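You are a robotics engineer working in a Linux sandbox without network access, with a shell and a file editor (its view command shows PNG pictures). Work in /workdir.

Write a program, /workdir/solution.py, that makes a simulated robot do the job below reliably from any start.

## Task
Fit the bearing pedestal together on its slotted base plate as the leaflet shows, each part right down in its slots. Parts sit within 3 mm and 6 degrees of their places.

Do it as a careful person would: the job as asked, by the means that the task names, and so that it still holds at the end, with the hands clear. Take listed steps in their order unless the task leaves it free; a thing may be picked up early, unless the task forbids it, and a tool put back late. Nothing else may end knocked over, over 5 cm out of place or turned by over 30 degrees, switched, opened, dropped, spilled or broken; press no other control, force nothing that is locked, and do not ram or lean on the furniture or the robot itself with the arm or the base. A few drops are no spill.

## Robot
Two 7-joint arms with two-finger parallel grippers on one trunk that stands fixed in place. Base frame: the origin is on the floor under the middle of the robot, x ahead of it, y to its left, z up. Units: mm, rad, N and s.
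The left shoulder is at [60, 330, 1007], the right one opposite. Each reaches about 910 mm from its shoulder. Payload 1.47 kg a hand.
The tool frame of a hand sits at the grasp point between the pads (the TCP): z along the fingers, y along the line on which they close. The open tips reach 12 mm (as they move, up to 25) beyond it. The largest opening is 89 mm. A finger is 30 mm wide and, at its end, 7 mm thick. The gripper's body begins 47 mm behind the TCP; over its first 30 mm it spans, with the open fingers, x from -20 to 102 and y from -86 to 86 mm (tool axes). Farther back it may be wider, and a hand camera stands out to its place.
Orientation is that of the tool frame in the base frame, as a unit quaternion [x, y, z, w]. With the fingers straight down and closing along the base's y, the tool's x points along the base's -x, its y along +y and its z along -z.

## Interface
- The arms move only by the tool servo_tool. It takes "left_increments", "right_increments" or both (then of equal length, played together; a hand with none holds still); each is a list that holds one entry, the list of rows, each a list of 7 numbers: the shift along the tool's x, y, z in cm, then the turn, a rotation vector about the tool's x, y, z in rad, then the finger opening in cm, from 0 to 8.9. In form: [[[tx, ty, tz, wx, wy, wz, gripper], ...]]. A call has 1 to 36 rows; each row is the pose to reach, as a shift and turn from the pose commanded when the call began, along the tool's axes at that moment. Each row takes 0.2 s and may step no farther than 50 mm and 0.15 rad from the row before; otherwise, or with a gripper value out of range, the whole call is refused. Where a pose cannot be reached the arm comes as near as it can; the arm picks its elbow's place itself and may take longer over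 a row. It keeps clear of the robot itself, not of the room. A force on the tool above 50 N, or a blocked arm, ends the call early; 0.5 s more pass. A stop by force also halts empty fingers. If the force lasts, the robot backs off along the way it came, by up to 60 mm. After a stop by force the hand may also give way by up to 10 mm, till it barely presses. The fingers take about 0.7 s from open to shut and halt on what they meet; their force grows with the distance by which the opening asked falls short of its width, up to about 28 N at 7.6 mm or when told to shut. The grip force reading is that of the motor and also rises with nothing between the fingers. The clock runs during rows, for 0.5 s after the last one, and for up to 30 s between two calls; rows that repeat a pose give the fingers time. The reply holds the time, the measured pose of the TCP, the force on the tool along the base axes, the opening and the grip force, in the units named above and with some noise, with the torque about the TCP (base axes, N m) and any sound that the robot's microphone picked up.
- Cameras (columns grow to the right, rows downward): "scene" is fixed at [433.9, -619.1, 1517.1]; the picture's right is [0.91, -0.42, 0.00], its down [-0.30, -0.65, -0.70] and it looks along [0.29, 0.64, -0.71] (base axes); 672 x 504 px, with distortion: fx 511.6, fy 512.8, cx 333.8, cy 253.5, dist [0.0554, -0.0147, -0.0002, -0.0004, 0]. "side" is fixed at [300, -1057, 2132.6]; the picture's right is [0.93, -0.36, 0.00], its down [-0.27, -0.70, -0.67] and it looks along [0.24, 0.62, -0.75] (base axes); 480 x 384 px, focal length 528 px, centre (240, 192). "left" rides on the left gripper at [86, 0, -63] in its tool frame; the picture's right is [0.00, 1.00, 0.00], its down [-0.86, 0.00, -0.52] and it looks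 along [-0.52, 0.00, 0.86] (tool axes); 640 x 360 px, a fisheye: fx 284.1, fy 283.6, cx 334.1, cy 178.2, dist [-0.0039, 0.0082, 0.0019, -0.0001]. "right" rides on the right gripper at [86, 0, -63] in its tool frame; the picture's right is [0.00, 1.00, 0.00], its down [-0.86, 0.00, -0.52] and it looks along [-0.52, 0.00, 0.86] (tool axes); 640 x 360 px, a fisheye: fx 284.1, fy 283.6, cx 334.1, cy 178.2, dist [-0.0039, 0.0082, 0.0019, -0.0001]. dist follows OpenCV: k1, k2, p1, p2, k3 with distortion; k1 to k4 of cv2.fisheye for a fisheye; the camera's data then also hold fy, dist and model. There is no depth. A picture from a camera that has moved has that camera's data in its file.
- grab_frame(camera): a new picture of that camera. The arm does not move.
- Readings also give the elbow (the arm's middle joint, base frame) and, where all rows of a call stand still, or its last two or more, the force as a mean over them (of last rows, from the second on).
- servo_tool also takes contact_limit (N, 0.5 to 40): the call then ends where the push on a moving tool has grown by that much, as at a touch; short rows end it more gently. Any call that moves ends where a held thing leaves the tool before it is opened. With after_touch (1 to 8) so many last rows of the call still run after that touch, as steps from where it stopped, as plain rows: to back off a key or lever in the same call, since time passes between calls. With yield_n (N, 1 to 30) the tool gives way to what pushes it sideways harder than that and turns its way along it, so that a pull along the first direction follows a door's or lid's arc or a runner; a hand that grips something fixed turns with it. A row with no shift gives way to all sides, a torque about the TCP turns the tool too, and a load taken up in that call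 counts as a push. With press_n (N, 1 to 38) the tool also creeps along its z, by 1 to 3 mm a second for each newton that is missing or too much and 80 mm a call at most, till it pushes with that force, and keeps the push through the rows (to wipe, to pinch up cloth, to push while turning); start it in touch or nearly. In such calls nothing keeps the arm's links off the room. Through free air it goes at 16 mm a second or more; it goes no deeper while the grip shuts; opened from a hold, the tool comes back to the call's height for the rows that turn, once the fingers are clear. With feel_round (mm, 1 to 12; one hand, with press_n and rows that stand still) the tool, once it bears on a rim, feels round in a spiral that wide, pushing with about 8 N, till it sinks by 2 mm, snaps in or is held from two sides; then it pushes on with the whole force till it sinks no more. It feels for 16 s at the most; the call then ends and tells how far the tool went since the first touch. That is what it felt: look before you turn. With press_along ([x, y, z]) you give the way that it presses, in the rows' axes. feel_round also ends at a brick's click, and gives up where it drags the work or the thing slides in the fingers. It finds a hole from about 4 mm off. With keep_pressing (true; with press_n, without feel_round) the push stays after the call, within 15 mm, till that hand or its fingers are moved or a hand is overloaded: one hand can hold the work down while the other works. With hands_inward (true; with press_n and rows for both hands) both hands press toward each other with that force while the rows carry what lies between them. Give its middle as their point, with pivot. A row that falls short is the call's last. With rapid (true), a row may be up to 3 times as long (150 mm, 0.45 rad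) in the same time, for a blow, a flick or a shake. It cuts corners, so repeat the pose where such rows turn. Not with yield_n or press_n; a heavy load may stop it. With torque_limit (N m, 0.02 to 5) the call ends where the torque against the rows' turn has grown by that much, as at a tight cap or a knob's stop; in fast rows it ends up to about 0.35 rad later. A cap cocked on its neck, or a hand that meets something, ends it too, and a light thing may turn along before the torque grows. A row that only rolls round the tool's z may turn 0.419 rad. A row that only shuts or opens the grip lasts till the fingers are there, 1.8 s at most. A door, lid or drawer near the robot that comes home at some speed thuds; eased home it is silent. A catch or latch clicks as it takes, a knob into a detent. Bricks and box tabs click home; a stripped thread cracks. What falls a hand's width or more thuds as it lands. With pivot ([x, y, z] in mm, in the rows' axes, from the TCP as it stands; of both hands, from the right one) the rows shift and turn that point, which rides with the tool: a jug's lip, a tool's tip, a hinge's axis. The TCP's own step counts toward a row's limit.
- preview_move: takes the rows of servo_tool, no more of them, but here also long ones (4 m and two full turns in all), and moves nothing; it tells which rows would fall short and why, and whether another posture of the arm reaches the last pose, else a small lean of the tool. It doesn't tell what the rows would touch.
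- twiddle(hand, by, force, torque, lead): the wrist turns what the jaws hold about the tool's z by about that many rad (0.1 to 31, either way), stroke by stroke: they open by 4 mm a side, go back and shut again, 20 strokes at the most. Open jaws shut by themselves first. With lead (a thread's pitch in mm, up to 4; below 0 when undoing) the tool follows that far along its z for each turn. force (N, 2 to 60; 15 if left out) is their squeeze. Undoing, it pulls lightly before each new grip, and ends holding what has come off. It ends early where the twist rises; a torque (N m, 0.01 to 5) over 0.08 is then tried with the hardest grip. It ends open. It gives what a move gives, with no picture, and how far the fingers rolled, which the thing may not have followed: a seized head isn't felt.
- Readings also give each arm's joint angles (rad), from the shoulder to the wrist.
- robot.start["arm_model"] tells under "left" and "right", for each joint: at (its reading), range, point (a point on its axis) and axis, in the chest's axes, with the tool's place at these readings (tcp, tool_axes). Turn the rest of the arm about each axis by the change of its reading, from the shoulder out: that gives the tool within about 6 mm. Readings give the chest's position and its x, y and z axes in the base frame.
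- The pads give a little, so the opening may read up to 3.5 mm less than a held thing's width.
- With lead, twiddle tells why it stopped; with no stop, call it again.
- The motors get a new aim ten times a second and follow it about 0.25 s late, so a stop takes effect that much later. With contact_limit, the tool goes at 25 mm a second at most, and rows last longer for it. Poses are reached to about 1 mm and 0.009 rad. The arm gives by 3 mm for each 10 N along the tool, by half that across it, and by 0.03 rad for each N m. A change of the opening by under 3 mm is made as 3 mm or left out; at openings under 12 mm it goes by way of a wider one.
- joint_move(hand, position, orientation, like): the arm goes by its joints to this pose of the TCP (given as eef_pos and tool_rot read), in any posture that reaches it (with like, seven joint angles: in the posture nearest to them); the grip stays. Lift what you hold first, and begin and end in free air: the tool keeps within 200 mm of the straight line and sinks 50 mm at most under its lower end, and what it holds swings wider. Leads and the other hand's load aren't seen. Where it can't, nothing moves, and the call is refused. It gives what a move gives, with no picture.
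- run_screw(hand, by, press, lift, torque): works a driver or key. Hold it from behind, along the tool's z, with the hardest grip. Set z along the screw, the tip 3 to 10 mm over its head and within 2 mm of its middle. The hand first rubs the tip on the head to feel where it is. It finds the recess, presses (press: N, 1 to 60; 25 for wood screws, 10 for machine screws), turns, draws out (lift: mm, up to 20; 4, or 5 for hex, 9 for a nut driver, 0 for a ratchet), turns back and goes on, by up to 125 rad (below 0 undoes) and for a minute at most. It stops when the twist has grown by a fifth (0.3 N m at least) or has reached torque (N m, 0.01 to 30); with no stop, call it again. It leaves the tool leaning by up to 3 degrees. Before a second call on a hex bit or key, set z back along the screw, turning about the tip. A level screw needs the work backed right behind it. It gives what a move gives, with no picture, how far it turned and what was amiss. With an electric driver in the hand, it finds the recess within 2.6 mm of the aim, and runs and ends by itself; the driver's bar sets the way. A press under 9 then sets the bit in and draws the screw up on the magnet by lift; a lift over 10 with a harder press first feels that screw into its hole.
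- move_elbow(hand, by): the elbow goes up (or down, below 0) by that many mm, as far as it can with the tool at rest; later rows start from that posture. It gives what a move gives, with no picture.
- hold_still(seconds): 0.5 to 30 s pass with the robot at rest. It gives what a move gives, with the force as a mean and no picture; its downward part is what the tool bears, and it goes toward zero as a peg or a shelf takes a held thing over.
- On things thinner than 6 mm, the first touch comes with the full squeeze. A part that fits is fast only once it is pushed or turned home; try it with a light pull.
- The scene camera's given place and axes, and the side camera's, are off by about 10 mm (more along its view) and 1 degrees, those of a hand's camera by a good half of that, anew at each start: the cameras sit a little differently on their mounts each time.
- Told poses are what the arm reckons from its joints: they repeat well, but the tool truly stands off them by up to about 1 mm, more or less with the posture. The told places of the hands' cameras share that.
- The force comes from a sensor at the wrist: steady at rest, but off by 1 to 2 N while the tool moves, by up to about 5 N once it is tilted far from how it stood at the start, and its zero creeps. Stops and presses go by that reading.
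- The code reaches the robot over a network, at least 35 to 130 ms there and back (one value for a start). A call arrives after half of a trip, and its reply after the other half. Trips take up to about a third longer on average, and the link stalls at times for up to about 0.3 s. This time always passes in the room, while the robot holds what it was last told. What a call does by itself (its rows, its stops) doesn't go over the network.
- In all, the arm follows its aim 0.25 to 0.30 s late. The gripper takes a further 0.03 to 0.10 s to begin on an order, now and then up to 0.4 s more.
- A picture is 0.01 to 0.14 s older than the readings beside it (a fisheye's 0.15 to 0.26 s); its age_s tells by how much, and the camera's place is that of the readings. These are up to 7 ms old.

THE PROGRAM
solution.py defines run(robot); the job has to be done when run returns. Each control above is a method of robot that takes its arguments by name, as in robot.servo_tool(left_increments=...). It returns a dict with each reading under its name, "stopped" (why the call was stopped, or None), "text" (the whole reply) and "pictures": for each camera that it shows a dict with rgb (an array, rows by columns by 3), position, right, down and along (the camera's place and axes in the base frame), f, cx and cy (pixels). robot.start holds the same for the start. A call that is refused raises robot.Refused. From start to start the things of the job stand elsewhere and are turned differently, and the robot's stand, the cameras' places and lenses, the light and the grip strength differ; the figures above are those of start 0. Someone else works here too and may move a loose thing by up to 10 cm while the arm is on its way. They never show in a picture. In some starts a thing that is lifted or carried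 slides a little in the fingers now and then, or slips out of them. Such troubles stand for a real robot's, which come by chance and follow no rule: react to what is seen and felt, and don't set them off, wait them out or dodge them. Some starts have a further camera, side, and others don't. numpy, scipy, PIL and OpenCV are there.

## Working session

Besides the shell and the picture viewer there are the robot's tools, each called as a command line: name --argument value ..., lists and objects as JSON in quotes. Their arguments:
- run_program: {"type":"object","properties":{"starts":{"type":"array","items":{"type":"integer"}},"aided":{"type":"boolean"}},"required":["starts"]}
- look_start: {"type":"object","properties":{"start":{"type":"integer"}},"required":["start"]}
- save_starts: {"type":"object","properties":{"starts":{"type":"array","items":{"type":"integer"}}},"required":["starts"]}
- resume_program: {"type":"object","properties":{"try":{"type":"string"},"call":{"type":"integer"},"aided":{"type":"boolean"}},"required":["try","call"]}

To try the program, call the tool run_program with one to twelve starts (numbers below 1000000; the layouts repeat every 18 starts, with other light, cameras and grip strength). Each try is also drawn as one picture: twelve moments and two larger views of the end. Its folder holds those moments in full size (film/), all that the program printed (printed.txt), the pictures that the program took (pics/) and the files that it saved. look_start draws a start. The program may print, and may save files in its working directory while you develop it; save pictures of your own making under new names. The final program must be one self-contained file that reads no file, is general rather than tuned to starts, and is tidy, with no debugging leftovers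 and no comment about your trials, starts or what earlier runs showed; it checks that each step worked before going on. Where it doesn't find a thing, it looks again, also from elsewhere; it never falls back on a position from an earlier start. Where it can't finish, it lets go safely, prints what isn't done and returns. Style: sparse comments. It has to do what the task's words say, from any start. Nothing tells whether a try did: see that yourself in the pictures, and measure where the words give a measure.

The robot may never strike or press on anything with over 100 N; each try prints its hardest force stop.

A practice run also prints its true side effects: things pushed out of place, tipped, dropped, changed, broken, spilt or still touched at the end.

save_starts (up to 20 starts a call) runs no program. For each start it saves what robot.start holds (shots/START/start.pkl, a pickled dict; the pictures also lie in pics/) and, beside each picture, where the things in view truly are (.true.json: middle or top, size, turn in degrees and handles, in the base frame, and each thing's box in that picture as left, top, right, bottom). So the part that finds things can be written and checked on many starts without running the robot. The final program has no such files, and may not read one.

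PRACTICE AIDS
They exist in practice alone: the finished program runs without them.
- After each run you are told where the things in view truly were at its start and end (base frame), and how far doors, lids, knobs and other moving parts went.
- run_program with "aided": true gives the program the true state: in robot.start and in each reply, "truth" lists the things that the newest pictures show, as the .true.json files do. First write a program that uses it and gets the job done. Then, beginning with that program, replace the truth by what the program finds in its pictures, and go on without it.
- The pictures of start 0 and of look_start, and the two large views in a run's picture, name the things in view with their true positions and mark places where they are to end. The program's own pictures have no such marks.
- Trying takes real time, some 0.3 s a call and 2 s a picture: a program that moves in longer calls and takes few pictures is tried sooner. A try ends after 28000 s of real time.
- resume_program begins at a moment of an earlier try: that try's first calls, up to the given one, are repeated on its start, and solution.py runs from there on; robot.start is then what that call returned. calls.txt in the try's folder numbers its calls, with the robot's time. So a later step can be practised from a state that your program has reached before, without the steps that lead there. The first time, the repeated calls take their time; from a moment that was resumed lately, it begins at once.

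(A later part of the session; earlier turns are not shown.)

```bash
cd /workdir; cat src/c_view.py
```

```text
# ---------------------------------------------------------------- pictures

def lookup(image, uv):
    return cv2.remap(np.float32(image), np.float32(uv), None, cv2.INTER_LINEAR)


def edge_gaps(image):
    """For each of eight directions, how many pixels away the next edge is."""
    image = cv2.GaussianBlur(np.float32(image), (0, 0), 0.8)
    gx, gy = (cv2.Sobel(image, cv2.CV_32F, *d) for d in ((1, 0), (0, 1)))
    edges = cv2.Canny(gx.astype(np.int16), gy.astype(np.int16), 18, 36, L2gradient=True) > 0
    turn = np.arctan2(2 * (gx * gy).sum(2), (gx * gx - gy * gy).sum(2))
    return np.array([cv2.distanceTransform(np.uint8(~edges | (np.cos(turn - k * np.pi / 4) < 0.75)), cv2.DIST_L2, 3)
                     .clip(0, 30).astype(np.float16) for k in range(8)])


def direction(u, v):
    return np.round(np.arctan2(v, u) * 8 / np.pi).astype(int) % 8


class View:
    """A hand camera's picture, with the pose of the tool and the opening when it was taken."""

    def __init__(self, picture, tcp, opening, hand):
        self.picture, self.opening, self.hand = picture, opening, hand
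        axes = square(np.c_[picture["right"], picture["down"], picture["along"]])
        self.tool = frame(tcp, axes @ NOMINAL_MOUNT[:3, :3].T)
        self.image = np.ascontiguousarray(picture["rgb"], np.uint8)
        self.height, self.width = self.image.shape[:2]

    @property
    def pose(self):
        return self.tool @ self.hand.mount

    def project(self, points):
        c = self.picture
        q = apply(inv(self.pose), points)
        r = np.hypot(q[..., 0], q[..., 1]) + 1e-9
        angle = np.minimum(np.arctan2(r, q[..., 2]), 1.6)
        scale = angle * np.polyval([*c["dist"][3::-1], 1], angle ** 2) / r
        return q[..., :2] * scale[..., None] * [c["f"], c["fy"]] + [c["cx"], c["cy"]]

    def mask(self):
        """0 at the rim of the picture, 1 on the fingers, 2 elsewhere."""
        v, u = np.mgrid[:self.height, :self.width]
        fingers = np.zeros(u.shape, np.uint8)
        for low, high in finger_boxes(self.opening):
            corners = np.array(list(itertools.product(*zip(low - 1.0, high + 1.0))))
            hull = cv2.convexHull(self.project(apply(self.tool, corners)).round().astype(np.int32))
            cv2.fillConvexPoly(fingers, hull, 1)
        mask = (np.hypot(u - self.picture["cx"], v - self.picture["cy"]) < 1.08 * self.picture["f"]) * (2 - fingers)
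        mask[:3] = mask[-3:] = mask[:, :3] = mask[:, -3:] = 0
        return mask

    def clear(self, uv, before_fingers=0):
        i = np.clip(uv + 0.5, 0, [self.width - 1, self.height - 1]).astype(int)
        return self.mask[i[..., 1], i[..., 0]] + before_fingers >= 2

    def shows(self, points):
        x, y, z = apply(inv(self.tool), points).T
        return self.clear(self.project(points), (x > 15.5) & (z < 100) & (np.abs(y) < self.opening / 2 + 3))

    def sees_edge_on(self, shape, pose):
        normal = (pose @ shape.prisms[0].place)[:3, 2]
        return shape is not BOSS and abs(unit(self.pose[:3, 3] - apply(pose, shape.middle)) @ normal) < 0.2

    def outlines(self):
        return edge_gaps(self.image)

    def stuff(self):
        """Three layers that tell where the picture has the colour of the table's top, of wood and of steel."""
        logs = np.log(cv2.GaussianBlur(np.float32(self.image), (0, 0), 1.0) + 4)
        tint = logs[..., ::2] - logs[..., 1:2]
        lit = tint[self.image.max(2) > 40]
        tint -= np.median(lit[lit[:, 0] < np.percentile(lit[:, 0], 30)], 0)
        bare, blue = np.linalg.norm(tint, axis=2) < 0.13, tint[..., 1] > 0
        return np.dstack([bare, ~bare & ~blue, ~bare & blue])

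    def trace(self, shape, pose, others=()):
        """The shape's edge points that can be seen, their pixels, and the normals there."""
        e, eye = shape.edges, apply(inv(pose), self.pose[:3, 3])
        sight = unit(eye - e[:, :3])
        one, two = (sight * e[:, 6:9]).sum(1), (sight * e[:, 9:12]).sum(1)
        e = e[(np.maximum(one, two) > 0) & ((e[:, 12] == 0) | (one * two < 0))]
        e = e[self.shows(apply(pose, e[:, :3]))]
        lifted = e[:, :3] + 0.4 * (e[:, 6:9] + e[:, 9:12])
        seen = ~shape.hides(lifted, eye)
        lifted = apply(pose, lifted)
        for other, at in others:
            if seen.any():
                seen[seen] = ~other.hides(apply(inv(at), lifted[seen]), apply(inv(at), self.pose[:3, 3]))
        e = e[seen]
        uv = self.project(apply(pose, e[:, :3]))
        along = self.project(apply(pose, e[:, :3] + e[:, 3:6])) - uv
        long = np.linalg.norm(along, axis=1) * np.linalg.norm(e[:, :3] - eye, axis=1) > 0.15 * self.picture["f"]
        return e[long, :3], uv[long], unit(along[long, ::-1] * [1, -1])

    def crossings(self, uv, normal, reach):
        """Offsets along the normals at which the picture has an edge, and each edge's contrast."""
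        s = np.arange(-reach - 1, reach + 1.1, 0.5)
        line = uv[:, None] + s[:, None] * normal[:, None]
        side = (normal[:, ::-1] * [1, -1])[:, None]
        linear = cv2.LUT(self.image, np.linspace(0, 1, 256, dtype=np.float32) ** 2.2)
        profile = sum(cv2.remap(linear, np.float32(line + k * side), None, cv2.INTER_CUBIC) for k in (-1, 0, 1)) / 3
        slope = np.linalg.norm(profile[:, 2:] - profile[:, :-2], axis=2)
        a, b, c = slope[:, :-2], slope[:, 1:-1], slope[:, 2:]
        contrast = b / (np.linalg.norm(profile[:, 2:-2], axis=2) + 0.01) ** 0.55
        offset = s[2:-2] + 0.25 * (a - c) / np.minimum(a - 2 * b + c, -1e-9)
        peak = (b >= a) & (b > c) & (contrast > 0.02)
        return np.where(peak, offset, 99.0), np.where(peak, contrast, 0.0)

    def slopes(self, points, pose):
        """How the pixels move with a small twist of the pose."""
        steps = np.r_[0.1, 0.1, 0.1, 1e-3, 1e-3, 1e-3]
        uv = self.project(apply(pose, points))
        return np.stack([(self.project(apply(pose @ twist(d), points)) - uv) / s
                         for d, s in zip(np.diag(steps), steps)], -1)


class Fit:
    """A pose, the share of the shape's visible edge points that lie on edges there, and how many are visible."""

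    def __init__(self, pose, share=0.0, count=0):
        self.pose, self.share, self.count = pose, share, count
        self.merit = (share - 0.25) * np.sqrt(count)
        self.sure = share > 0.62 and count > 110

    def beats(self, other):
        return self.share > max(other.share + 0.1, 0.53) and self.merit > other.merit


def agreement(shape, pose, views, others=(), explained=None):
    """explained holds, for each view, the edges that count neither way."""
    hits = []
    for view in views:
        _, uv, normal = view.trace(shape, pose, others)
        where = direction(*normal.T), *np.round(uv[:, ::-1]).astype(int).T
        hit = view.outlines[where] < 1.2
        hits.extend(hit[~(hit & explained[view][where])] if explained else hit)
    return Fit(pose, np.mean(hits), len(hits)) if len(hits) >= 12 else Fit(pose)


def search(shape, pose, views, spans, others=(), cell=1.5, keep=1):
    """The poses on a grid of twists (half widths in spans) whose edges lie best on the pictures' edges."""
    arms = [np.linalg.norm(np.cross(shape.points, axis), axis=1).max() for axis in (X, Y, Z)]
    steps = cell * np.r_[1, 1, 1, 1.4 / np.array(arms)]
    axes = [np.arange(-round(w / s), round(w / s) + 1) * s for w, s in zip(spans, steps)]
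    grid = np.stack(np.meshgrid(*axes, indexing="ij"), -1).reshape(-1, 6)
    turns = Rotation.from_rotvec(grid[:, 3:]).as_matrix()
    score, total = np.zeros(len(grid)), 0
    for view in views:
        points, _, normal = view.trace(shape, pose, others)
        if len(points) < 8:
            continue
        some = np.random.default_rng(0).permutation(len(points))[:120]
        points, normal = points[some], normal[some]
        way = direction(*normal.T)
        blur = max(1.2, 0.7 * cell * view.picture["f"] / np.linalg.norm(view.pose[:3, 3] - pose[:3, 3]))
        for part in np.array_split(np.arange(len(grid)), 1 + len(grid) // 2000):
            uv = view.project(apply(pose, points @ turns[part].transpose(0, 2, 1) + grid[part, None, :3]))
            i = np.clip(uv + 0.5, 0, [view.width - 1, view.height - 1]).astype(int)
            gap = view.outlines[way, i[..., 1], i[..., 0]].astype(np.float32)
            score[part] += np.exp(-0.5 * (gap / blur) ** 2).sum(1)
        total += len(points)
    score -= 1e-4 * max(total, 1) * np.linalg.norm(grid / steps, axis=1)
    block = score.reshape([len(a) for a in axes])
    peaks = np.flatnonzero(block == ndimage.maximum_filter(block, 3))
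    return [pose @ twist(grid[i]) for i in peaks[np.argsort(-score[peaks])[:keep]]]


def fit(shape, pose, views, slack, others=(), reaches=(4, 2.5, 1.5), prior=None):
    """Draws the shape's edges onto the pictures' edges; slack is how far each twist from the prior may go."""
    prior = pose if prior is None else prior
    stiffness = np.diag(1 / np.square(slack))
    for reach in reaches:
        rows = []
        for view in views:
            points, uv, normal = view.trace(shape, pose, others)
            if len(points):
                rows.append((np.einsum("ni,nij->nj", normal, view.slopes(points, pose)), *view.crossings(uv, normal, reach)))
        if sum(len(r[0]) for r in rows) < 12:
            return Fit(pose)
        J, offsets, contrast = (np.concatenate(r) for r in zip(*rows))
        trust = contrast / (contrast + 0.08)
        away, d, n = untwist(inv(prior) @ pose), np.zeros(6), np.arange(len(J))
        for width in np.geomspace(reach * 0.6, max(0.3, reach * 0.2), 8):
            miss = offsets - (J @ d)[:, None]
            weights = trust / (1 + (miss / width) ** 2) ** 2
            best = weights.argmax(1)
            miss, w = miss[n, best], weights[n, best]
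            weight = J.T @ (J * w[:, None])
            d += np.linalg.solve(weight + stiffness, J.T @ (w * miss) - stiffness @ (away + d))
        pose = pose @ twist(d)
    return agreement(shape, pose, views, others)


CELL = 2.5
GRID = np.stack(np.meshgrid(np.arange(300, 1100, CELL), np.arange(-720, 800, CELL), indexing="ij"), -1)


def cells(xy):
    return np.clip(np.round((xy - GRID[0, 0]) / CELL).astype(np.int32), 0, np.array(GRID.shape[:2]) - 1)


class Chart:
    """The table from above, put together from several views."""
    MARGIN = 100
    BARE, WOOD, STEEL = 8, 9, 10

    def __init__(self, views, table):
        self.views, self.table, self.levels = views, table, {}

    def level(self, height):
        """At this height above the table: eight layers of edges by their direction, and the three colours."""
        if height not in self.levels:
            points = np.dstack([GRID, np.full(GRID.shape[:2], self.table + height)])
            total, seen = 0.0, 1e-3
            for view in self.views:
                sight, uv = view.pose[:3, 3] - points, view.project(points)
                weight = np.float32(view.clear(uv) * sight[..., 2] ** 4 * 1e5 / (sight ** 2).sum(-1) ** 3)
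                weight = cv2.erode(weight, np.ones((3, 3), np.uint8))
                edges = np.exp(-0.5 * (np.float32(edge_gaps(lookup(view.image, uv))) / 1.2) ** 2)
                total = total + np.r_[edges, lookup(view.stuff, uv).transpose(2, 0, 1)] * weight
                seen = seen + weight
            self.levels[height] = total / seen
        return self.levels[height]

    def outline(self):
        _, labels = cv2.connectedComponents(cv2.erode(np.uint8(self.level(0)[self.BARE] > 0.6), np.ones((5, 5), np.uint8)))
        large = np.flatnonzero(np.bincount(labels.ravel())[1:] > 0.02 * labels.size) + 1
        return cv2.convexHull(np.float32(GRID[np.isin(labels, large)]))[:, 0]

    def match(self, loops, height, filling, yaws, keep):
        """Poses at this height at which the closed outlines lie on edges and the first one holds the filling."""
        edges = Prism(loops[0], 0, 1, loops[1:]).edges(4.0)
        edges = edges[edges[:, 8] > 0.5]
        edges = edges[np.linspace(0, len(edges) - 1, min(len(edges), 120)).astype(int)]
        inner = np.array([p for p in np.random.default_rng(0).uniform(loops[0].min(0), loops[0].max(0), (80, 2))
                          if cv2.pointPolygonTest(np.float32(loops[0]), tuple(p), False) > 0])[:30]
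        layers = np.pad(np.float32([*self.level(height)[:8], filling]), [(0, 0), (self.MARGIN,) * 2, (self.MARGIN,) * 2])
        rows, columns = filling.shape
        best, turn = np.zeros((2, rows, columns), np.float32)

        def mean(channels, points):
            total = np.zeros((rows, columns), np.float32)
            for k, (i, j) in zip(channels, np.round(points / CELL).astype(int) + self.MARGIN):
                total += layers[k, i:i + rows, j:j + columns]
            return total / len(points)

        for yaw in yaws:
            R = rot(Z, yaw)[:2, :2]
            normals = edges[:, 9:11] @ R.T
            score = mean(direction(normals[:, 1], normals[:, 0]), edges[:, :2] @ R.T) * mean([8] * len(inner), inner @ R.T) ** 2
            turn[score > best] = yaw
            best = np.maximum(best, score)
        peaks = np.argwhere((best == ndimage.maximum_filter(best, 9)) & (best > 0.03))
        peaks = peaks[np.argsort(-best[tuple(peaks.T)])[:keep]]
        return [flat(*GRID[i, j], self.table + height, turn[i, j]) for i, j in peaks]


class Traces:
    """The places above the table at which several views agree on edges of steel that no known thing accounts for."""
    LAYERS = 46

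    def __init__(self, views, scene):
        self.corner, self.explained = np.r_[GRID[0, 0], scene.table + CELL], {}
        inside = scene.on_table(GRID) > 5
        total, seen = np.zeros((2, *inside.shape, self.LAYERS), np.float32)
        for view in views:
            layers = self.strange(view, scene)
            for k in range(self.LAYERS):
                points = np.c_[GRID[inside], np.full(inside.sum(), self.corner[2] + k * CELL)]
                i = np.clip(view.project(points) + 0.5, 0, [view.width - 1, view.height - 1]).astype(int)
                weight = 1 / (1 + (((points - view.pose[:3, 3]) ** 2).sum(1) / 450 ** 2) ** 2)
                strange, telling = layers[i[:, 1], i[:, 0]].T * weight
                total[inside, k] += strange
                seen[inside, k] += telling
        self.field = (total / (seen + 0.7)) ** 3
        voxels = np.argwhere(self.field > 0.03)
        self.field[tuple(voxels[scene.gap(self.corner + voxels * CELL, scene.known()) < 1].T)] = 0

    def strange(self, view, scene):
        """Two layers: how near each pixel is to such an edge, and whether the view can tell."""
        edges, known = view.outlines == 0, np.zeros(view.outlines.shape, np.uint8)
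        telling = np.zeros(view.mask.shape, np.uint8)
        rim = np.linspace(scene.outline, np.roll(scene.outline, -1, 0), 40, axis=1).reshape(-1, 2)
        cv2.fillPoly(telling, [view.project(np.c_[rim, np.full(len(rim), scene.table)]).round().astype(np.int32)], 1)
        telling = cv2.erode(telling, np.ones((11, 11), np.uint8))
        for thing in scene.known():
            _, uv, normal = view.trace(thing.shape, thing.pose, scene.around(thing))
            for p, n in zip(uv, normal):
                a, b = (np.round(p + s * n[::-1] * [1, -1]).astype(int).tolist() for s in (3, -3))
                cv2.line(known[direction(*n)], a, b, 1, 4)
            if thing.kind is None:
                corners = view.project(apply(thing.pose, thing.shape.points)).round().astype(np.int32)
                cv2.fillConvexPoly(telling, cv2.convexHull(corners), int(thing is not scene.leaflet))
        telling &= view.mask == 2
        self.explained[view] = (known | np.roll(known, 1, 0) | np.roll(known, -1, 0) | 1 - telling) > 0
        steel = ndimage.binary_dilation(ndimage.binary_opening(view.stuff[..., 2]), iterations=2)
        strange = edges.any(0) & ~(edges & (known > 0)).any(0) & steel & (telling > 0)
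        gaps = cv2.distanceTransform(np.uint8(~strange), cv2.DIST_L2, 3).clip(0, 30)
        return np.dstack([np.exp(-0.5 * (gaps / 1.4) ** 2) * telling, telling])

    def score(self, field, points, R, p):
        scores = []
        for some in np.array_split(np.arange(len(p)), 1 + len(p) // 5000):
            i = ((points @ R[some].transpose(0, 2, 1) + p[some, None] - self.corner) / CELL + 0.5).astype(np.int32)
            sunk, i = i[..., 2] < -1, np.clip(i, 0, np.array(field.shape) - 1)
            scores.append((field[i[..., 0], i[..., 1], i[..., 2]] - sunk).mean(1))
        return np.concatenate(scores)

    def hunt(self, shape, keep=14, seeds=300000):
        """Poses, however tilted, that lay a plate's rim on the traces: drawn through three of them, then climbed."""
        rng, axes, size = np.random.default_rng(0), shape.prisms[0].place[:3, :3], np.linalg.norm(shape.half)
        rim = rng.permutation(shape.points[np.abs(shape.edges[:, 3:6] @ axes[:, 2]) < 0.5])[:80] - shape.middle
        strongest = np.argpartition(self.field.ravel(), -3000)[-3000:]
        cloud = self.corner + np.transpose(np.unravel_index(strongest, self.field.shape)) * CELL
        near = cKDTree(cloud).query_ball_point(cloud, size)
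        counts, near = np.array([len(n) for n in near]), np.concatenate(near)
        first = rng.integers(len(cloud), size=seeds)
        a, b = (cloud[near[np.cumsum(counts)[first] - 1 - rng.integers(counts[first])]] - cloud[first]
                + rng.normal(0, 0.5, (seeds, 3)) for _ in range(2))
        normal = unit(np.cross(a, b))
        along = unit(np.cross(normal, rng.normal(size=(seeds, 3))))
        R = np.stack([along, np.cross(normal, along), normal], 2) @ axes.T
        p = cloud[first] - (R @ rim[rng.integers(len(rim), size=seeds), :, None])[..., 0]
        soft = ndimage.gaussian_filter(ndimage.maximum_filter(self.field, 3), 1.0)
        arms = np.linalg.norm(shape.half * (1 - np.eye(3)), axis=1) / 1.3
        for field, count, scales in ((soft, 2500, np.geomspace(5, 2, 75)), (self.field, 1000, np.geomspace(2.5, 0.6, 150))):
            best = np.argsort(-self.score(field, rim[:40], R, p))[:count]
            R, p = R[best], p[best]
            values = self.score(field, rim, R, p)
            for scale in scales:
                step = rng.normal(0, scale, (count, 6)) * (rng.random((count, 6)) < 0.5)
                turned, moved = R @ Rotation.from_rotvec(step[:, 3:] / arms).as_matrix(), p + (R @ step[:, :3, None])[..., 0]
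                tried = self.score(field, rim, turned, moved)
                better = tried > values
                R[better], p[better], values[better] = turned[better], moved[better], tried[better]
        found = []
        for i in np.argsort(-values):
            if len(found) < keep and all(apart(frame(p[i], R[i]), other, size) > 12 for other in found):
                found.append(frame(p[i], R[i]))
        return [pose @ frame(-shape.middle) for pose in found]
```

```bash
cd /workdir; cat src/d_scene.py src/e_hand.py
```

```text
# ---------------------------------------------------------------- the things on the table

FLAT_SLACK = [10, 10, 1.5, 0.004, 0.004, 0.05]
FREE_SLACK = [10, 10, 10, 0.3, 0.3, 0.2]
SLOT_SLACK = [0.1, 0.1, 0.05, 0.003, 0.001, 0.003]
EDGE_ON_SLACK = [0.05, 0.5, 0.05, 0.01, 0.001, 0.005]
HALF_TURN = flat(0, 0, 0, np.pi)
LYING = frame(R=rot(Y, QUARTER)) @ frame(-5.5 * Z)
OVERTURNED = frame(R=rot(X, np.pi))


class Thing:
    """at is its pose in the frame of its holder (a board, the base plate or a hand), or else on the table."""

    def __init__(self, name, shape, at=None, holder=None, kind=None):
        self.name, self.shape, self.at, self.holder, self.kind = name, shape, at, holder, kind

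    @property
    def pose(self):
        return self.at if self.holder is None else self.holder.pose @ self.at

    @property
    def least_share(self):
        """How much of its edges has to show for it to count as seen."""
        return 0.38 if self.kind is BOSSES else 0.47

    def put(self, pose, holder=None):
        self.at, self.holder = pose if holder is None else inv(holder.pose) @ pose, holder


class Scene:
    def __init__(self):
        def part(kind, at=None, holder=None):
            return Thing(kind.name, kind.shape, at, holder, kind)

        self.table, self.outline = 740.0, None
        self.base, self.top, self.bosses = Thing("base plate", BASE), part(TOPS), [part(BOSSES), part(BOSSES)]
        self.large, self.small = Thing("large board", LARGE_BOARD), Thing("small board", SMALL_BOARD)
        self.rest, self.leaflet = Thing("plate rest", REST), Thing("leaflet", LEAFLET)
        self.things = [
            self.leaflet, self.base, self.large, self.small, self.top, self.rest, *self.bosses,
            *(part(WEBS, flat(0, y, 0), self.large) for y in (58, 8)),
            *(part(LUGS, flat(x, -52, 0, QUARTER), self.large) for x in (-80, -30)),
            *(part(RIBS, flat(x, 0, 0, QUARTER), self.small) for x in (-92, -40)),
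            *(part(GUSSETS, flat(x, 40 * s, 0, s * QUARTER), self.small) for x in (20, 80) for s in (1, -1))]

    def parts(self, holder):
        return [t for t in self.things if t.holder is holder]

    def whole(self, thing):
        return Group([(thing.shape, np.eye(4)), *((part.shape, part.at) for part in self.parts(thing))])

    def known(self, *but):
        """The things whose place is known, but for these and what they hold."""
        return [t for t in self.things if t not in but and t.holder not in but
                and t.at is not None and (t.holder is None or t.holder.pose is not None)]

    def around(self, *but):
        return [(t.shape, t.pose) for t in self.known(*but)]

    def loose(self):
        return [t for t in self.known() if t.kind and t.holder is None]

    def fallen(self, kind):
        """The loose parts of this kind, but for those that are meant to wait on the table."""
        off_base = self.vacancy([(BASE, self.base.pose)])
        return [t for t in self.loose() if t.kind is kind and (kind.racked or off_base(apply(t.pose, t.shape.points)[:, :2]).min() < 10)]

    def sits(self, part, place):
        return part.holder is self.base and np.linalg.norm(part.at[:3, 3] - place[:3, 3]) < 2.5

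    def waiting(self, kind):
        return [t for t in self.things if t.kind is kind and not any(self.sits(t, p) for p in kind.places)]

    def open_places(self, kind):
        return [p for p in kind.places if not any(self.sits(t, p) for t in self.things)]

    def gap(self, points, things):
        """How far each point is from the table and these things."""
        gaps = points[..., 2] - self.table
        for thing in things:
            local = apply(inv(thing.pose), points)
            near = (np.abs(local - thing.shape.middle) < thing.shape.half + 15).all(-1)
            if near.any():
                gaps[near] = np.minimum(gaps[near], thing.shape.distance(local[near]))
        return gaps

    def relief(self, placed):
        """How high these shapes stand above the table at each cell."""
        heights = np.zeros(GRID.shape[:2], np.float32)
        solids = [apply(pose @ p.place, np.array([(*xy, z) for xy in p.loops[0] for z in (p.low, p.high)]))
                  for shape, pose in placed for p in shape.prisms]
        for points in sorted(solids, key=lambda p: p[:, 2].max()):
            cv2.fillConvexPoly(heights, cv2.convexHull(cells(points[:, :2])[:, ::-1].copy()), points[:, 2].max() - self.table)
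        return heights

    def vacancy(self, placed):
        """A function that tells how far places are from these shapes, as seen from above."""
        gaps = cv2.distanceTransform(np.uint8(self.relief(placed) == 0), cv2.DIST_L2, 5) * CELL
        return lambda xy: gaps[tuple(np.moveaxis(cells(xy), -1, 0))]

    def on_table(self, xy):
        """How far inside the table's rim these places are."""
        inward = unit(np.roll(self.outline, -1, 0) - self.outline) @ [[0, 1], [-1, 0]]
        return (xy @ inward.T - (self.outline * inward).sum(1)).min(-1)

    def match(self, thing, pose, views, spans, slack, cell=1.5):
        shape, others, fits = self.whole(thing), self.around(thing), []
        for start in search(shape, pose, views, spans, others, cell, keep=3):
            fits.append(fit(shape, start, views, slack, others))
            if not 0.3 < fits[0].share < 0.66:
                break
        return max(fits, key=lambda f: f.share)

    def best_views(self, views, pose, count):
        """The nearest views of this place, all by one hand."""
        def remoteness(view):
            sight = view.pose[:3, 3] - pose[:3, 3]
            return np.linalg.norm(sight) / unit(sight)[2]

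        corners = pose[:3, 3] + np.c_[rect(0, 0, 24, 24), np.zeros(4)]
        views = sorted((v for v in views if v.shows(corners).all()), key=remoteness)
        by_hand = [[v for v in views if v.hand is hand] for hand in dict.fromkeys(v.hand for v in views)]
        return max(by_hand, key=lambda some: sum(1 / remoteness(v) for v in some[:3]), default=[])[:count]

    def confirm(self, part, views):
        """False where the views tell that the part is not where it was; on a board it may lean in its slots."""
        seen = fit(part.shape, part.pose, views, SLOT_SLACK, self.around(part), reaches=(1.5,))
        if part.holder in (self.large, self.small):
            leaning = self.match(part, part.pose, views, [0, 0, 0, 0.25, 0, 0], [0.1, 1, 0.3, 0.1, 0.002, 0.002])
            if leaning.beats(seen):
                seen = leaning
                part.put(seen.pose, part.holder)
        return seen.share > 0.42 or seen.count < 50

    def proud(self, part, views):
        """The pose of a fitted part where views from all sides show that it is not right down."""
        down = fit(part.shape, part.pose, views, SLOT_SLACK, self.around(part), reaches=(1.5,))
        up = self.match(part, shifted(part.pose, 4.5 * Z), views, [0, 0, 4.5, 0.1, 0.1, 0], [0.5, 0.5, 5, 0.1, 0.1, 0.01])
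        rise = (apply(up.pose, part.shape.points) - apply(part.pose, part.shape.points))[:, 2].max()
        return up.pose if up.beats(down) and up.count > 50 and rise > 2.5 else None

    def guesses(self, thing, chart):
        half, loops = np.radians(np.arange(0, 180, 2.5)), thing.shape.prisms[0].loops
        inside = self.on_table(GRID) > -40
        if thing is not self.leaflet and self.leaflet.at is not None:
            x, y = ((GRID - self.leaflet.at[:2, 3]) @ self.leaflet.at[:2, :2]).transpose(2, 0, 1)
            inside &= (x < -4) | (np.abs(y) > 215 + 0.5 * x)

        def match(outlines, height, colour, yaws, keep, allowed=True, anyway=0):
            return chart.match(outlines, height, chart.level(height)[colour] * inside * allowed + anyway, yaws, keep)

        if thing is self.leaflet:
            return match([rect(10, 0, 20, 420)], 0, Chart.STEEL, np.radians(np.arange(-45, 46, 1.5)), 6)
        if thing is self.base:
            return [pose @ turn for pose in match(loops, 8, Chart.STEEL, half, 3) for turn in (np.eye(4), HALF_TURN)
                    if turn is not HALF_TURN or self.parts(thing)]
        if thing in (self.large, self.small):
            return [shifted(pose, Z) @ turn for pose in match(loops[:1], 17, Chart.WOOD, half, 3) for turn in (np.eye(4), HALF_TURN)]
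        if thing is self.top:
            return [pose for height in (8, 17, 25, 81) for pose in match(loops, height, Chart.STEEL, half, 2)]
        relief = self.relief(self.around(thing))
        if thing is self.rest:
            under_top = self.relief([(t.shape, t.pose) for t in self.known() if t is self.top]) > 0
            return [shifted(pose, -Z) for pose in match([REST_OUTLINE], 17, Chart.WOOD, half, 4, relief == 0, 0.7 * under_top)]
        found = []
        for ground, lower, upper in ((0, 17, 25), (8, 17, 33), (18, 33, 43), (76, 94, 101)):
            free = ndimage.binary_erosion(np.abs(relief - ground) < 3)
            if free.any():
                found += [shifted(pose, -18 * Z) for pose in match(loops, upper, Chart.STEEL, [0.0], 4, free)]
                for pose in match(loops[:1], lower, Chart.STEEL, [0.0], 2, free):
                    found.append(flat(*pose[:2, 3], self.table + ground + 18) @ OVERTURNED)
                    found += [flat(*pose[:2, 3], self.table + ground + 13, yaw) @ LYING for yaw in 2 * half[::9]]
        return found

    def settle(self, thing, pose, views, span):
        """Fits the thing to the views, starting within span of this pose."""
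        if thing.kind is None:
            return self.match(thing, pose, views, [span, span, 0, 0, 0, 0.05], FLAT_SLACK, 2.0)
        if thing.kind is TOPS:
            return self.match(thing, pose, views, [span, span, 5, 0.42, 0.18, 0.05], FREE_SLACK, 2.5)
        if thing.kind is not BOSSES and all(view.sees_edge_on(thing.shape, pose) for view in views):
            return self.match(thing, pose, views, [0, 3, 0, 0, 0, 0], EDGE_ON_SLACK)
        if thing.kind is not BOSSES:
            return self.match(thing, pose, views, [span, 2.5, span, 0, 0.05, 0], FREE_SLACK, 2.5)
        if abs(pose[2, 2]) > 0.5:
            return self.match(thing, pose, views, [span, span, 0, 0, 0, 0], [5, 5, 1, 0.02, 0.02, 0.01])
        return self.match(thing, pose, views, [0, span, span, 0.4, 0, 0], [1, 5, 5, 0.3, 0.02, 0.01])

    def candidates(self, thing, chart, hint=None):
        """The places all over the chart at which the thing may be, the likeliest first."""
        guesses = self.guesses(thing, chart) if thing.kind in (None, TOPS, BOSSES) else []
        fits = [self.settle(thing, pose, self.best_views(chart.views, pose, 3), 5 if thing.kind else 10) for pose in guesses]
        fits = [f for f in fits if thing.kind is None or self.rests(thing, f.pose, f.sure)]
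        if thing.kind and not any(f.sure for f in fits):
            traces, others = Traces(chart.views, self), self.around(thing)
            poses, fits = [f.pose for f in fits] + traces.hunt(thing.shape) + [hint] * (hint is not None), []
            for pose in poses:
                views = self.best_views(chart.views, pose, 4)
                pose = fit(thing.shape, pose, views, FREE_SLACK, others).pose
                if self.rests(thing, pose):
                    fits.append(agreement(thing.shape, pose, views, others, traces.explained))
        return sorted((f for f in fits if f.share > 0.3), key=lambda f: -f.merit)

    def rests(self, part, pose, borne=False):
        """Whether the part has room at this pose, and is borne so that it would stay there."""
        points = apply(pose, part.shape.skin)
        gaps = self.gap(points, self.known(part))
        contacts = np.float32(points[gaps < 4, :2] - apply(pose, part.shape.middle)[:2])
        borne = borne or len(contacts) and cv2.pointPolygonTest(cv2.convexHull(contacts), (0, 0), True) > -12
        return borne and np.mean(gaps < -1.5) < 0.2

    def adopt(self, thing, pose):
        """Takes the thing to be at this pose; a part that stands in a place on the base plate counts as fitted."""
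        if thing.kind is TOPS and pose[2, 2] < 0:
            pose = pose @ frame(-8 * Z) @ OVERTURNED
        thing.put(pose)
        for place in self.open_places(thing.kind) if thing.kind and self.base.at is not None else ():
            goal = self.base.pose @ place
            if min(apart(goal @ turn, pose, 0 if thing.kind is BOSSES else 30) for turn in thing.kind.turns) < 2.2:
                thing.at, thing.holder = place, self.base


# ---------------------------------------------------------------- the arms

CLEAR, TRAVEL = 848.0, 890.0


class Trouble(Exception):
    """A step did not work."""


class Refusal(Trouble):
    """The robot found no way to make a move."""


def viewpoint(target, distance, azimuth, elevation):
    R = pointing(azimuth, np.radians(58.85 - elevation))
    return frame(target - R @ apply(NOMINAL_MOUNT, distance * Z), R)


def backed(pose, distance):
    """The tool's pose moved upward in the plane of its pads."""
    return shifted(pose, distance * unit(Z - pose[2, 1] * pose[:3, 1]))


class Chain:
    def __init__(self, start, name):
        model, origin, axes = start["arm_model"][name], np.array(start["chest position"]), np.array(start["chest axes"])
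        self.at = np.array(model["at"])
        self.low, self.high = np.array(model["range"]).T
        self.points, self.axes = np.array(model["point"]) @ axes + origin, unit(np.array(model["axis"]) @ axes)
        self.tool = frame(np.array(model["tcp"]) @ axes + origin, square((np.array(model["tool_axes"]) @ axes).T))
        self.sense = np.sign(self.axes[0, 2])

    def forward(self, q):
        R, t = np.tile(np.eye(3), (len(q), 1, 1)), np.zeros((len(q), 3))
        points, axes = [], []
        for point, axis, angle in zip(self.points, self.axes, (q - self.at).T[..., None, None]):
            points.append(R @ point + t)
            axes.append(R @ axis)
            K = np.cross(np.eye(3), axis)
            R = R + np.sin(angle) * (R @ K) + (1 - np.cos(angle)) * (R @ (K @ K))
            t = points[-1] - R @ point
        T = np.tile(np.eye(4), (len(q), 1, 1))
        T[:, :3, :3], T[:, :3, 3] = R, t
        return T @ self.tool, np.stack(points, 1), np.stack(axes, 1)

    def refine(self, poses, q, rounds=25):
        for _ in range(rounds):
            T, points, axes = self.forward(q)
            D = poses[:, :3, :3] @ T[:, :3, :3].transpose(0, 2, 1)
            turn = Rotation.from_quat(np.c_[D[:, 2, 1] - D[:, 1, 2], D[:, 0, 2] - D[:, 2, 0], D[:, 1, 0] - D[:, 0, 1],
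                                            1.000001 + np.trace(D, axis1=1, axis2=2)]).as_rotvec()
            error = np.c_[(poses[:, :3, 3] - T[:, :3, 3]) / 300, turn]
            J = np.concatenate([np.cross(axes, T[:, None, :3, 3] - points) / 300, axes], 2)
            step = (J @ np.linalg.solve(J.transpose(0, 2, 1) @ J + 1e-3 * np.eye(6), error[..., None]))[..., 0]
            q = q + step / np.maximum(1, np.abs(step).max(1, keepdims=True) / 0.5)
            q[:, 6] = (q[:, 6] + np.pi) % (2 * np.pi) - np.pi
            q[:, 3] = np.maximum(q[:, 3], 0.6)
        return q, np.linalg.norm(error, axis=1) * 300

    def strain(self, q):
        room = np.minimum(q - self.low, self.high - q).min(1)
        cost = (0.5 * q[:, 2] ** 2 + 0.1 * q[:, 4] ** 2 + 8 * np.maximum(0, 1.1 - q[:, 3]) ** 2
                + 12 * np.maximum(0, 0.45 - room) ** 2 + 2 * np.maximum(0, 0.4 - q[:, 5]) ** 2)
        return np.where((room > 0.1) & (np.abs(q[:, 2]) < 1.3), cost, np.inf)

    def room(self, poses):
        """How far within the arm's reach these poses lie."""
        out = poses[..., :3, 3] - 247 * poses[..., :3, 2] - self.points[0]
        along = (out * poses[..., :3, 2]).sum(-1)
        return 644 - np.hypot(along, np.sqrt(np.abs((out ** 2).sum(-1) - along ** 2)) - 76)

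    def solve(self, poses):
        """An elbow-up posture for each pose, and its strain: infinite where the pose is out of reach."""
        poses = np.reshape(poses, (-1, 4, 4))
        q, cost = np.zeros((len(poses), 7)), np.full(len(poses), np.inf)
        out = poses[:, :3, 3] - 247 * poses[:, :3, 2] - self.points[0]
        near, bearing = self.room(poses) > -5, np.arctan2(out[:, 1], out[:, 0])
        for swing in (0.0, 0.45, -0.45, 0.9, -0.9):
            todo = np.flatnonzero(near & (cost > 0.5 * swing ** 2 + 0.1))
            if len(todo):
                seeds = np.tile([0, 0.5, swing, 1.5, 0, 1.0, 0], (len(todo), 1))
                seeds[:, 0] = self.sense * bearing[todo] - 0.7 * swing
                seeds[:, 6] = np.arctan2(poses[todo, 1, 0], poses[todo, 0, 0]) - bearing[todo]
                seeds[:, 6] *= -self.sense
                found, error = self.refine(poses[todo], seeds)
                strain = np.where(error < 0.3, self.strain(found), np.inf)
                better = strain < cost[todo]
                q[todo[better]], cost[todo[better]] = found[better], strain[better]
        return q, cost


class Hand:
    def __init__(self, job, name):
        self.job, self.name = job, name
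        self.chain = Chain(job.robot.start, name)
        self.side = 1 if name == "left" else -1
        self.mount = NOMINAL_MOUNT
        self.aim, self.order, self.grasp = self.pose, 89.0, None

    def read(self, key):
        return np.array(self.job.reply[f"{self.name}_{key}"], float)

    @property
    def pose(self):
        return frame(self.read("eef_pos"), Rotation.from_quat(self.read("tool_rot")).as_matrix())

    @property
    def opening(self):
        return float(self.read("grip_width"))

    @property
    def load(self):
        return next(iter(self.job.scene.parts(self)), None)

    @property
    def hold(self):
        """The grasp as the load sits now."""
        return self.grasp._replace(pose=inv(self.load.at))

    @property
    def other(self):
        return self.job.hands[self.job.hands[0] is self]

    @property
    def home(self):
        place = (580, 480 * self.side, 960) if self.load else (380, 540 * self.side, 1030)
        return frame(place, pointing(-0.3 * self.side))

    def uses(self, grasps):
        return any(grasp is self.grasp for grasp in grasps)

    def follow(self, poses, opening=None, **options):
        """One servo call through these poses; tells why it stopped early, if it did."""
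        self.order = self.order if opening is None else float(opening)
        rows = [[*(untwist(inv(self.aim) @ p) / [10, 10, 10, 1, 1, 1]).tolist(), self.order / 10] for p in poses]
        stopped = self.job.call("servo_tool", **{f"{self.name}_increments": [rows]}, **options)
        line = unit(poses[-1][:3, 3] - self.aim[:3, 3])
        if stopped and "on the row's line" in stopped:
            self.aim = frame(self.aim[:3, 3] + line * (line @ (self.pose - self.aim)[:3, 3]), poses[-1][:3, :3])
        else:
            self.aim = self.pose if stopped or "press_n" in options or apart(self.pose, poses[-1]) > 15 else poses[-1]
        return stopped

    def slide(self, *poses, opening=None, step=30.0, **options):
        rows = [self.aim]
        for pose in poses:
            start, way = rows[-1], untwist(inv(rows[-1]) @ pose)
            count = np.ceil(max(np.linalg.norm(way[:3]) / step, np.linalg.norm(way[3:]) / 0.12))
            count = int(np.clip(count, 1, 35 // len(poses)))
            rows += [start @ twist(way * (i + 1) / count) for i in range(count)]
        return self.follow(rows[1:] + rows[-1:], opening, **options)

    def grip(self, opening):
        self.follow([self.aim] * 4, opening)

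    def push(self, pose, force, step=2):
        """Moves toward the pose till something bears the push, twice over; tells whether something did."""
        return all(self.slide(pose, step=step, contact_limit=limit) for limit in (force, force + 2))

    def feel(self):
        self.follow([self.aim] * 2, press_n=10, feel_round=3, press_along=(-self.aim[2, :3]).tolist())

    def caught(self):
        """Whether the plate in the fingers, lifted off what bears it, is held from both sides."""
        start, across, forces = shifted(self.pose, 1.5 * Z), self.aim[:3, 1], []
        for way in (3.5, -3.5):
            self.follow([start, shifted(start, way / 2 * across)] + [shifted(start, way * across)] * 4)
            forces.append(self.read("wrist_force") @ across)
        self.follow([start] * 3)
        self.job.note("caught", np.array(forces), self.read("wrist_force") @ across)
        rest = self.read("wrist_force") @ across
        return forces[1] - forces[0] > 3.2 and forces[0] + 0.7 < rest < forces[1] - 0.7

    @property
    def bulk(self):
        """Points of the gripper and its load."""
        points = gripper(26)[0]
        return np.vstack([points, apply(self.load.at, self.load.shape.points)]) if self.load else points

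    def raised(self, pose, height):
        """The pose lifted till all of the gripper and its load is above this height."""
        return shifted(pose, Z * max(0.0, height - apply(pose, self.bulk)[:, 2].min()))

    def overhead(self, pose):
        """The pose at travelling height, drawn toward the shoulder as far as reach demands, and a posture for it."""
        high = self.raised(pose, TRAVEL)
        inward = unit((self.chain.points[0] - high[:3, 3]) * [1, 1, 0])
        drawn = np.arange(0, 160, 10)
        poses = np.array([shifted(high, inward * d) for d in drawn])
        postures, strain = self.chain.solve(poses)
        if not np.isfinite(strain.min()):
            raise Trouble(f"the {self.name} arm can't get there")
        best = np.argmin(strain + 0.02 * drawn)
        return poses[best], postures[best]

    def swing(self, pose, posture, splits=2):
        """Goes by the joints, in stages where the direct way would stray or dip."""
        path = self.chain.forward(np.linspace(self.read("joint angles"), posture, 21))[0]
        ends = np.linspace(path[0], path[-1], 21)[:, :3, 3]
        bulk = self.bulk[::5] @ path[:, :3, :3].transpose(0, 2, 1) + path[:, None, :3, 3]
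        stray = path[:, :3, 3] - ends
        lowest, farthest = bulk[..., 2].min(1), bulk[..., 0].max(1)
        if splits and (np.linalg.norm(stray, axis=1).max() > 130 or path[:, 2, 3].min() < ends[:, 2].min() - 35
                       or lowest.min() < min(CLEAR + 10, lowest[0] - 5) or farthest.max() > max(820, *farthest[::20] + 30)):
            halfway = self.raised(frame(ends[10], path[10, :3, :3]), TRAVEL + 20)
            found, error = self.chain.refine(halfway[None], (self.read("joint angles") + posture)[None] / 2)
            if error[0] < 1 and (found > self.chain.low).all() and (found < self.chain.high).all():
                self.job.note("split", halfway, np.linalg.norm(stray, axis=1).max(), lowest.min(), farthest.max())
                self.swing(halfway, found[0], splits - 1)
                return self.swing(pose, posture, splits - 1)
            self.job.note("no split", error)
        stopped = self.job.call("joint_move", hand=self.name, position=pose[:3, 3].tolist(), like=posture.tolist(),
                                orientation=Rotation.from_matrix(pose[:3, :3]).as_quat().tolist())
        self.aim = self.pose if stopped else pose
        if stopped:
            raise Trouble(f"the {self.name} arm was stopped on its way")

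    def jump(self, pose, posture):
        self.rise()
        try:
            self.swing(pose, posture)
        except Refusal:
            self.swing(*self.overhead(self.home))
            self.swing(pose, posture)

    def rise(self):
        if self.raised(self.aim, TRAVEL)[2, 3] > self.aim[2, 3] + 3:
            self.slide(self.raised(self.aim, CLEAR), self.overhead(self.aim)[0])

    def travel(self, pose, opening=None):
        """Goes over everything to this pose; among the things, only as far as nothing is touched."""
        clear = self.raised(pose, CLEAR)
        if apart(clear, self.raised(self.aim, CLEAR), 100) > 20:
            self.job.make_way(self)
            self.jump(*self.overhead(pose))
        near = clear if self.aim[2, 3] > clear[2, 3] - 3 else self.aim
        if apart(self.aim, near) > 0.5 or opening not in (None, self.order):
            self.slide(near, opening=opening)
        if apart(self.aim, pose) > 0.5 and self.push(pose, 6, step=10):
            raise Trouble(f"the {self.name} hand met something")

    def retire(self):
        self.travel(self.home)

    def look(self):
        self.job.call("hold_still", seconds=0.5)
        if apart(self.aim, self.pose) > 2:
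            self.aim = self.pose
        picture = self.job.robot.grab_frame(camera=self.name)["pictures"][self.name]
        return View(picture, self.read("eef_pos"), self.opening, self)
```

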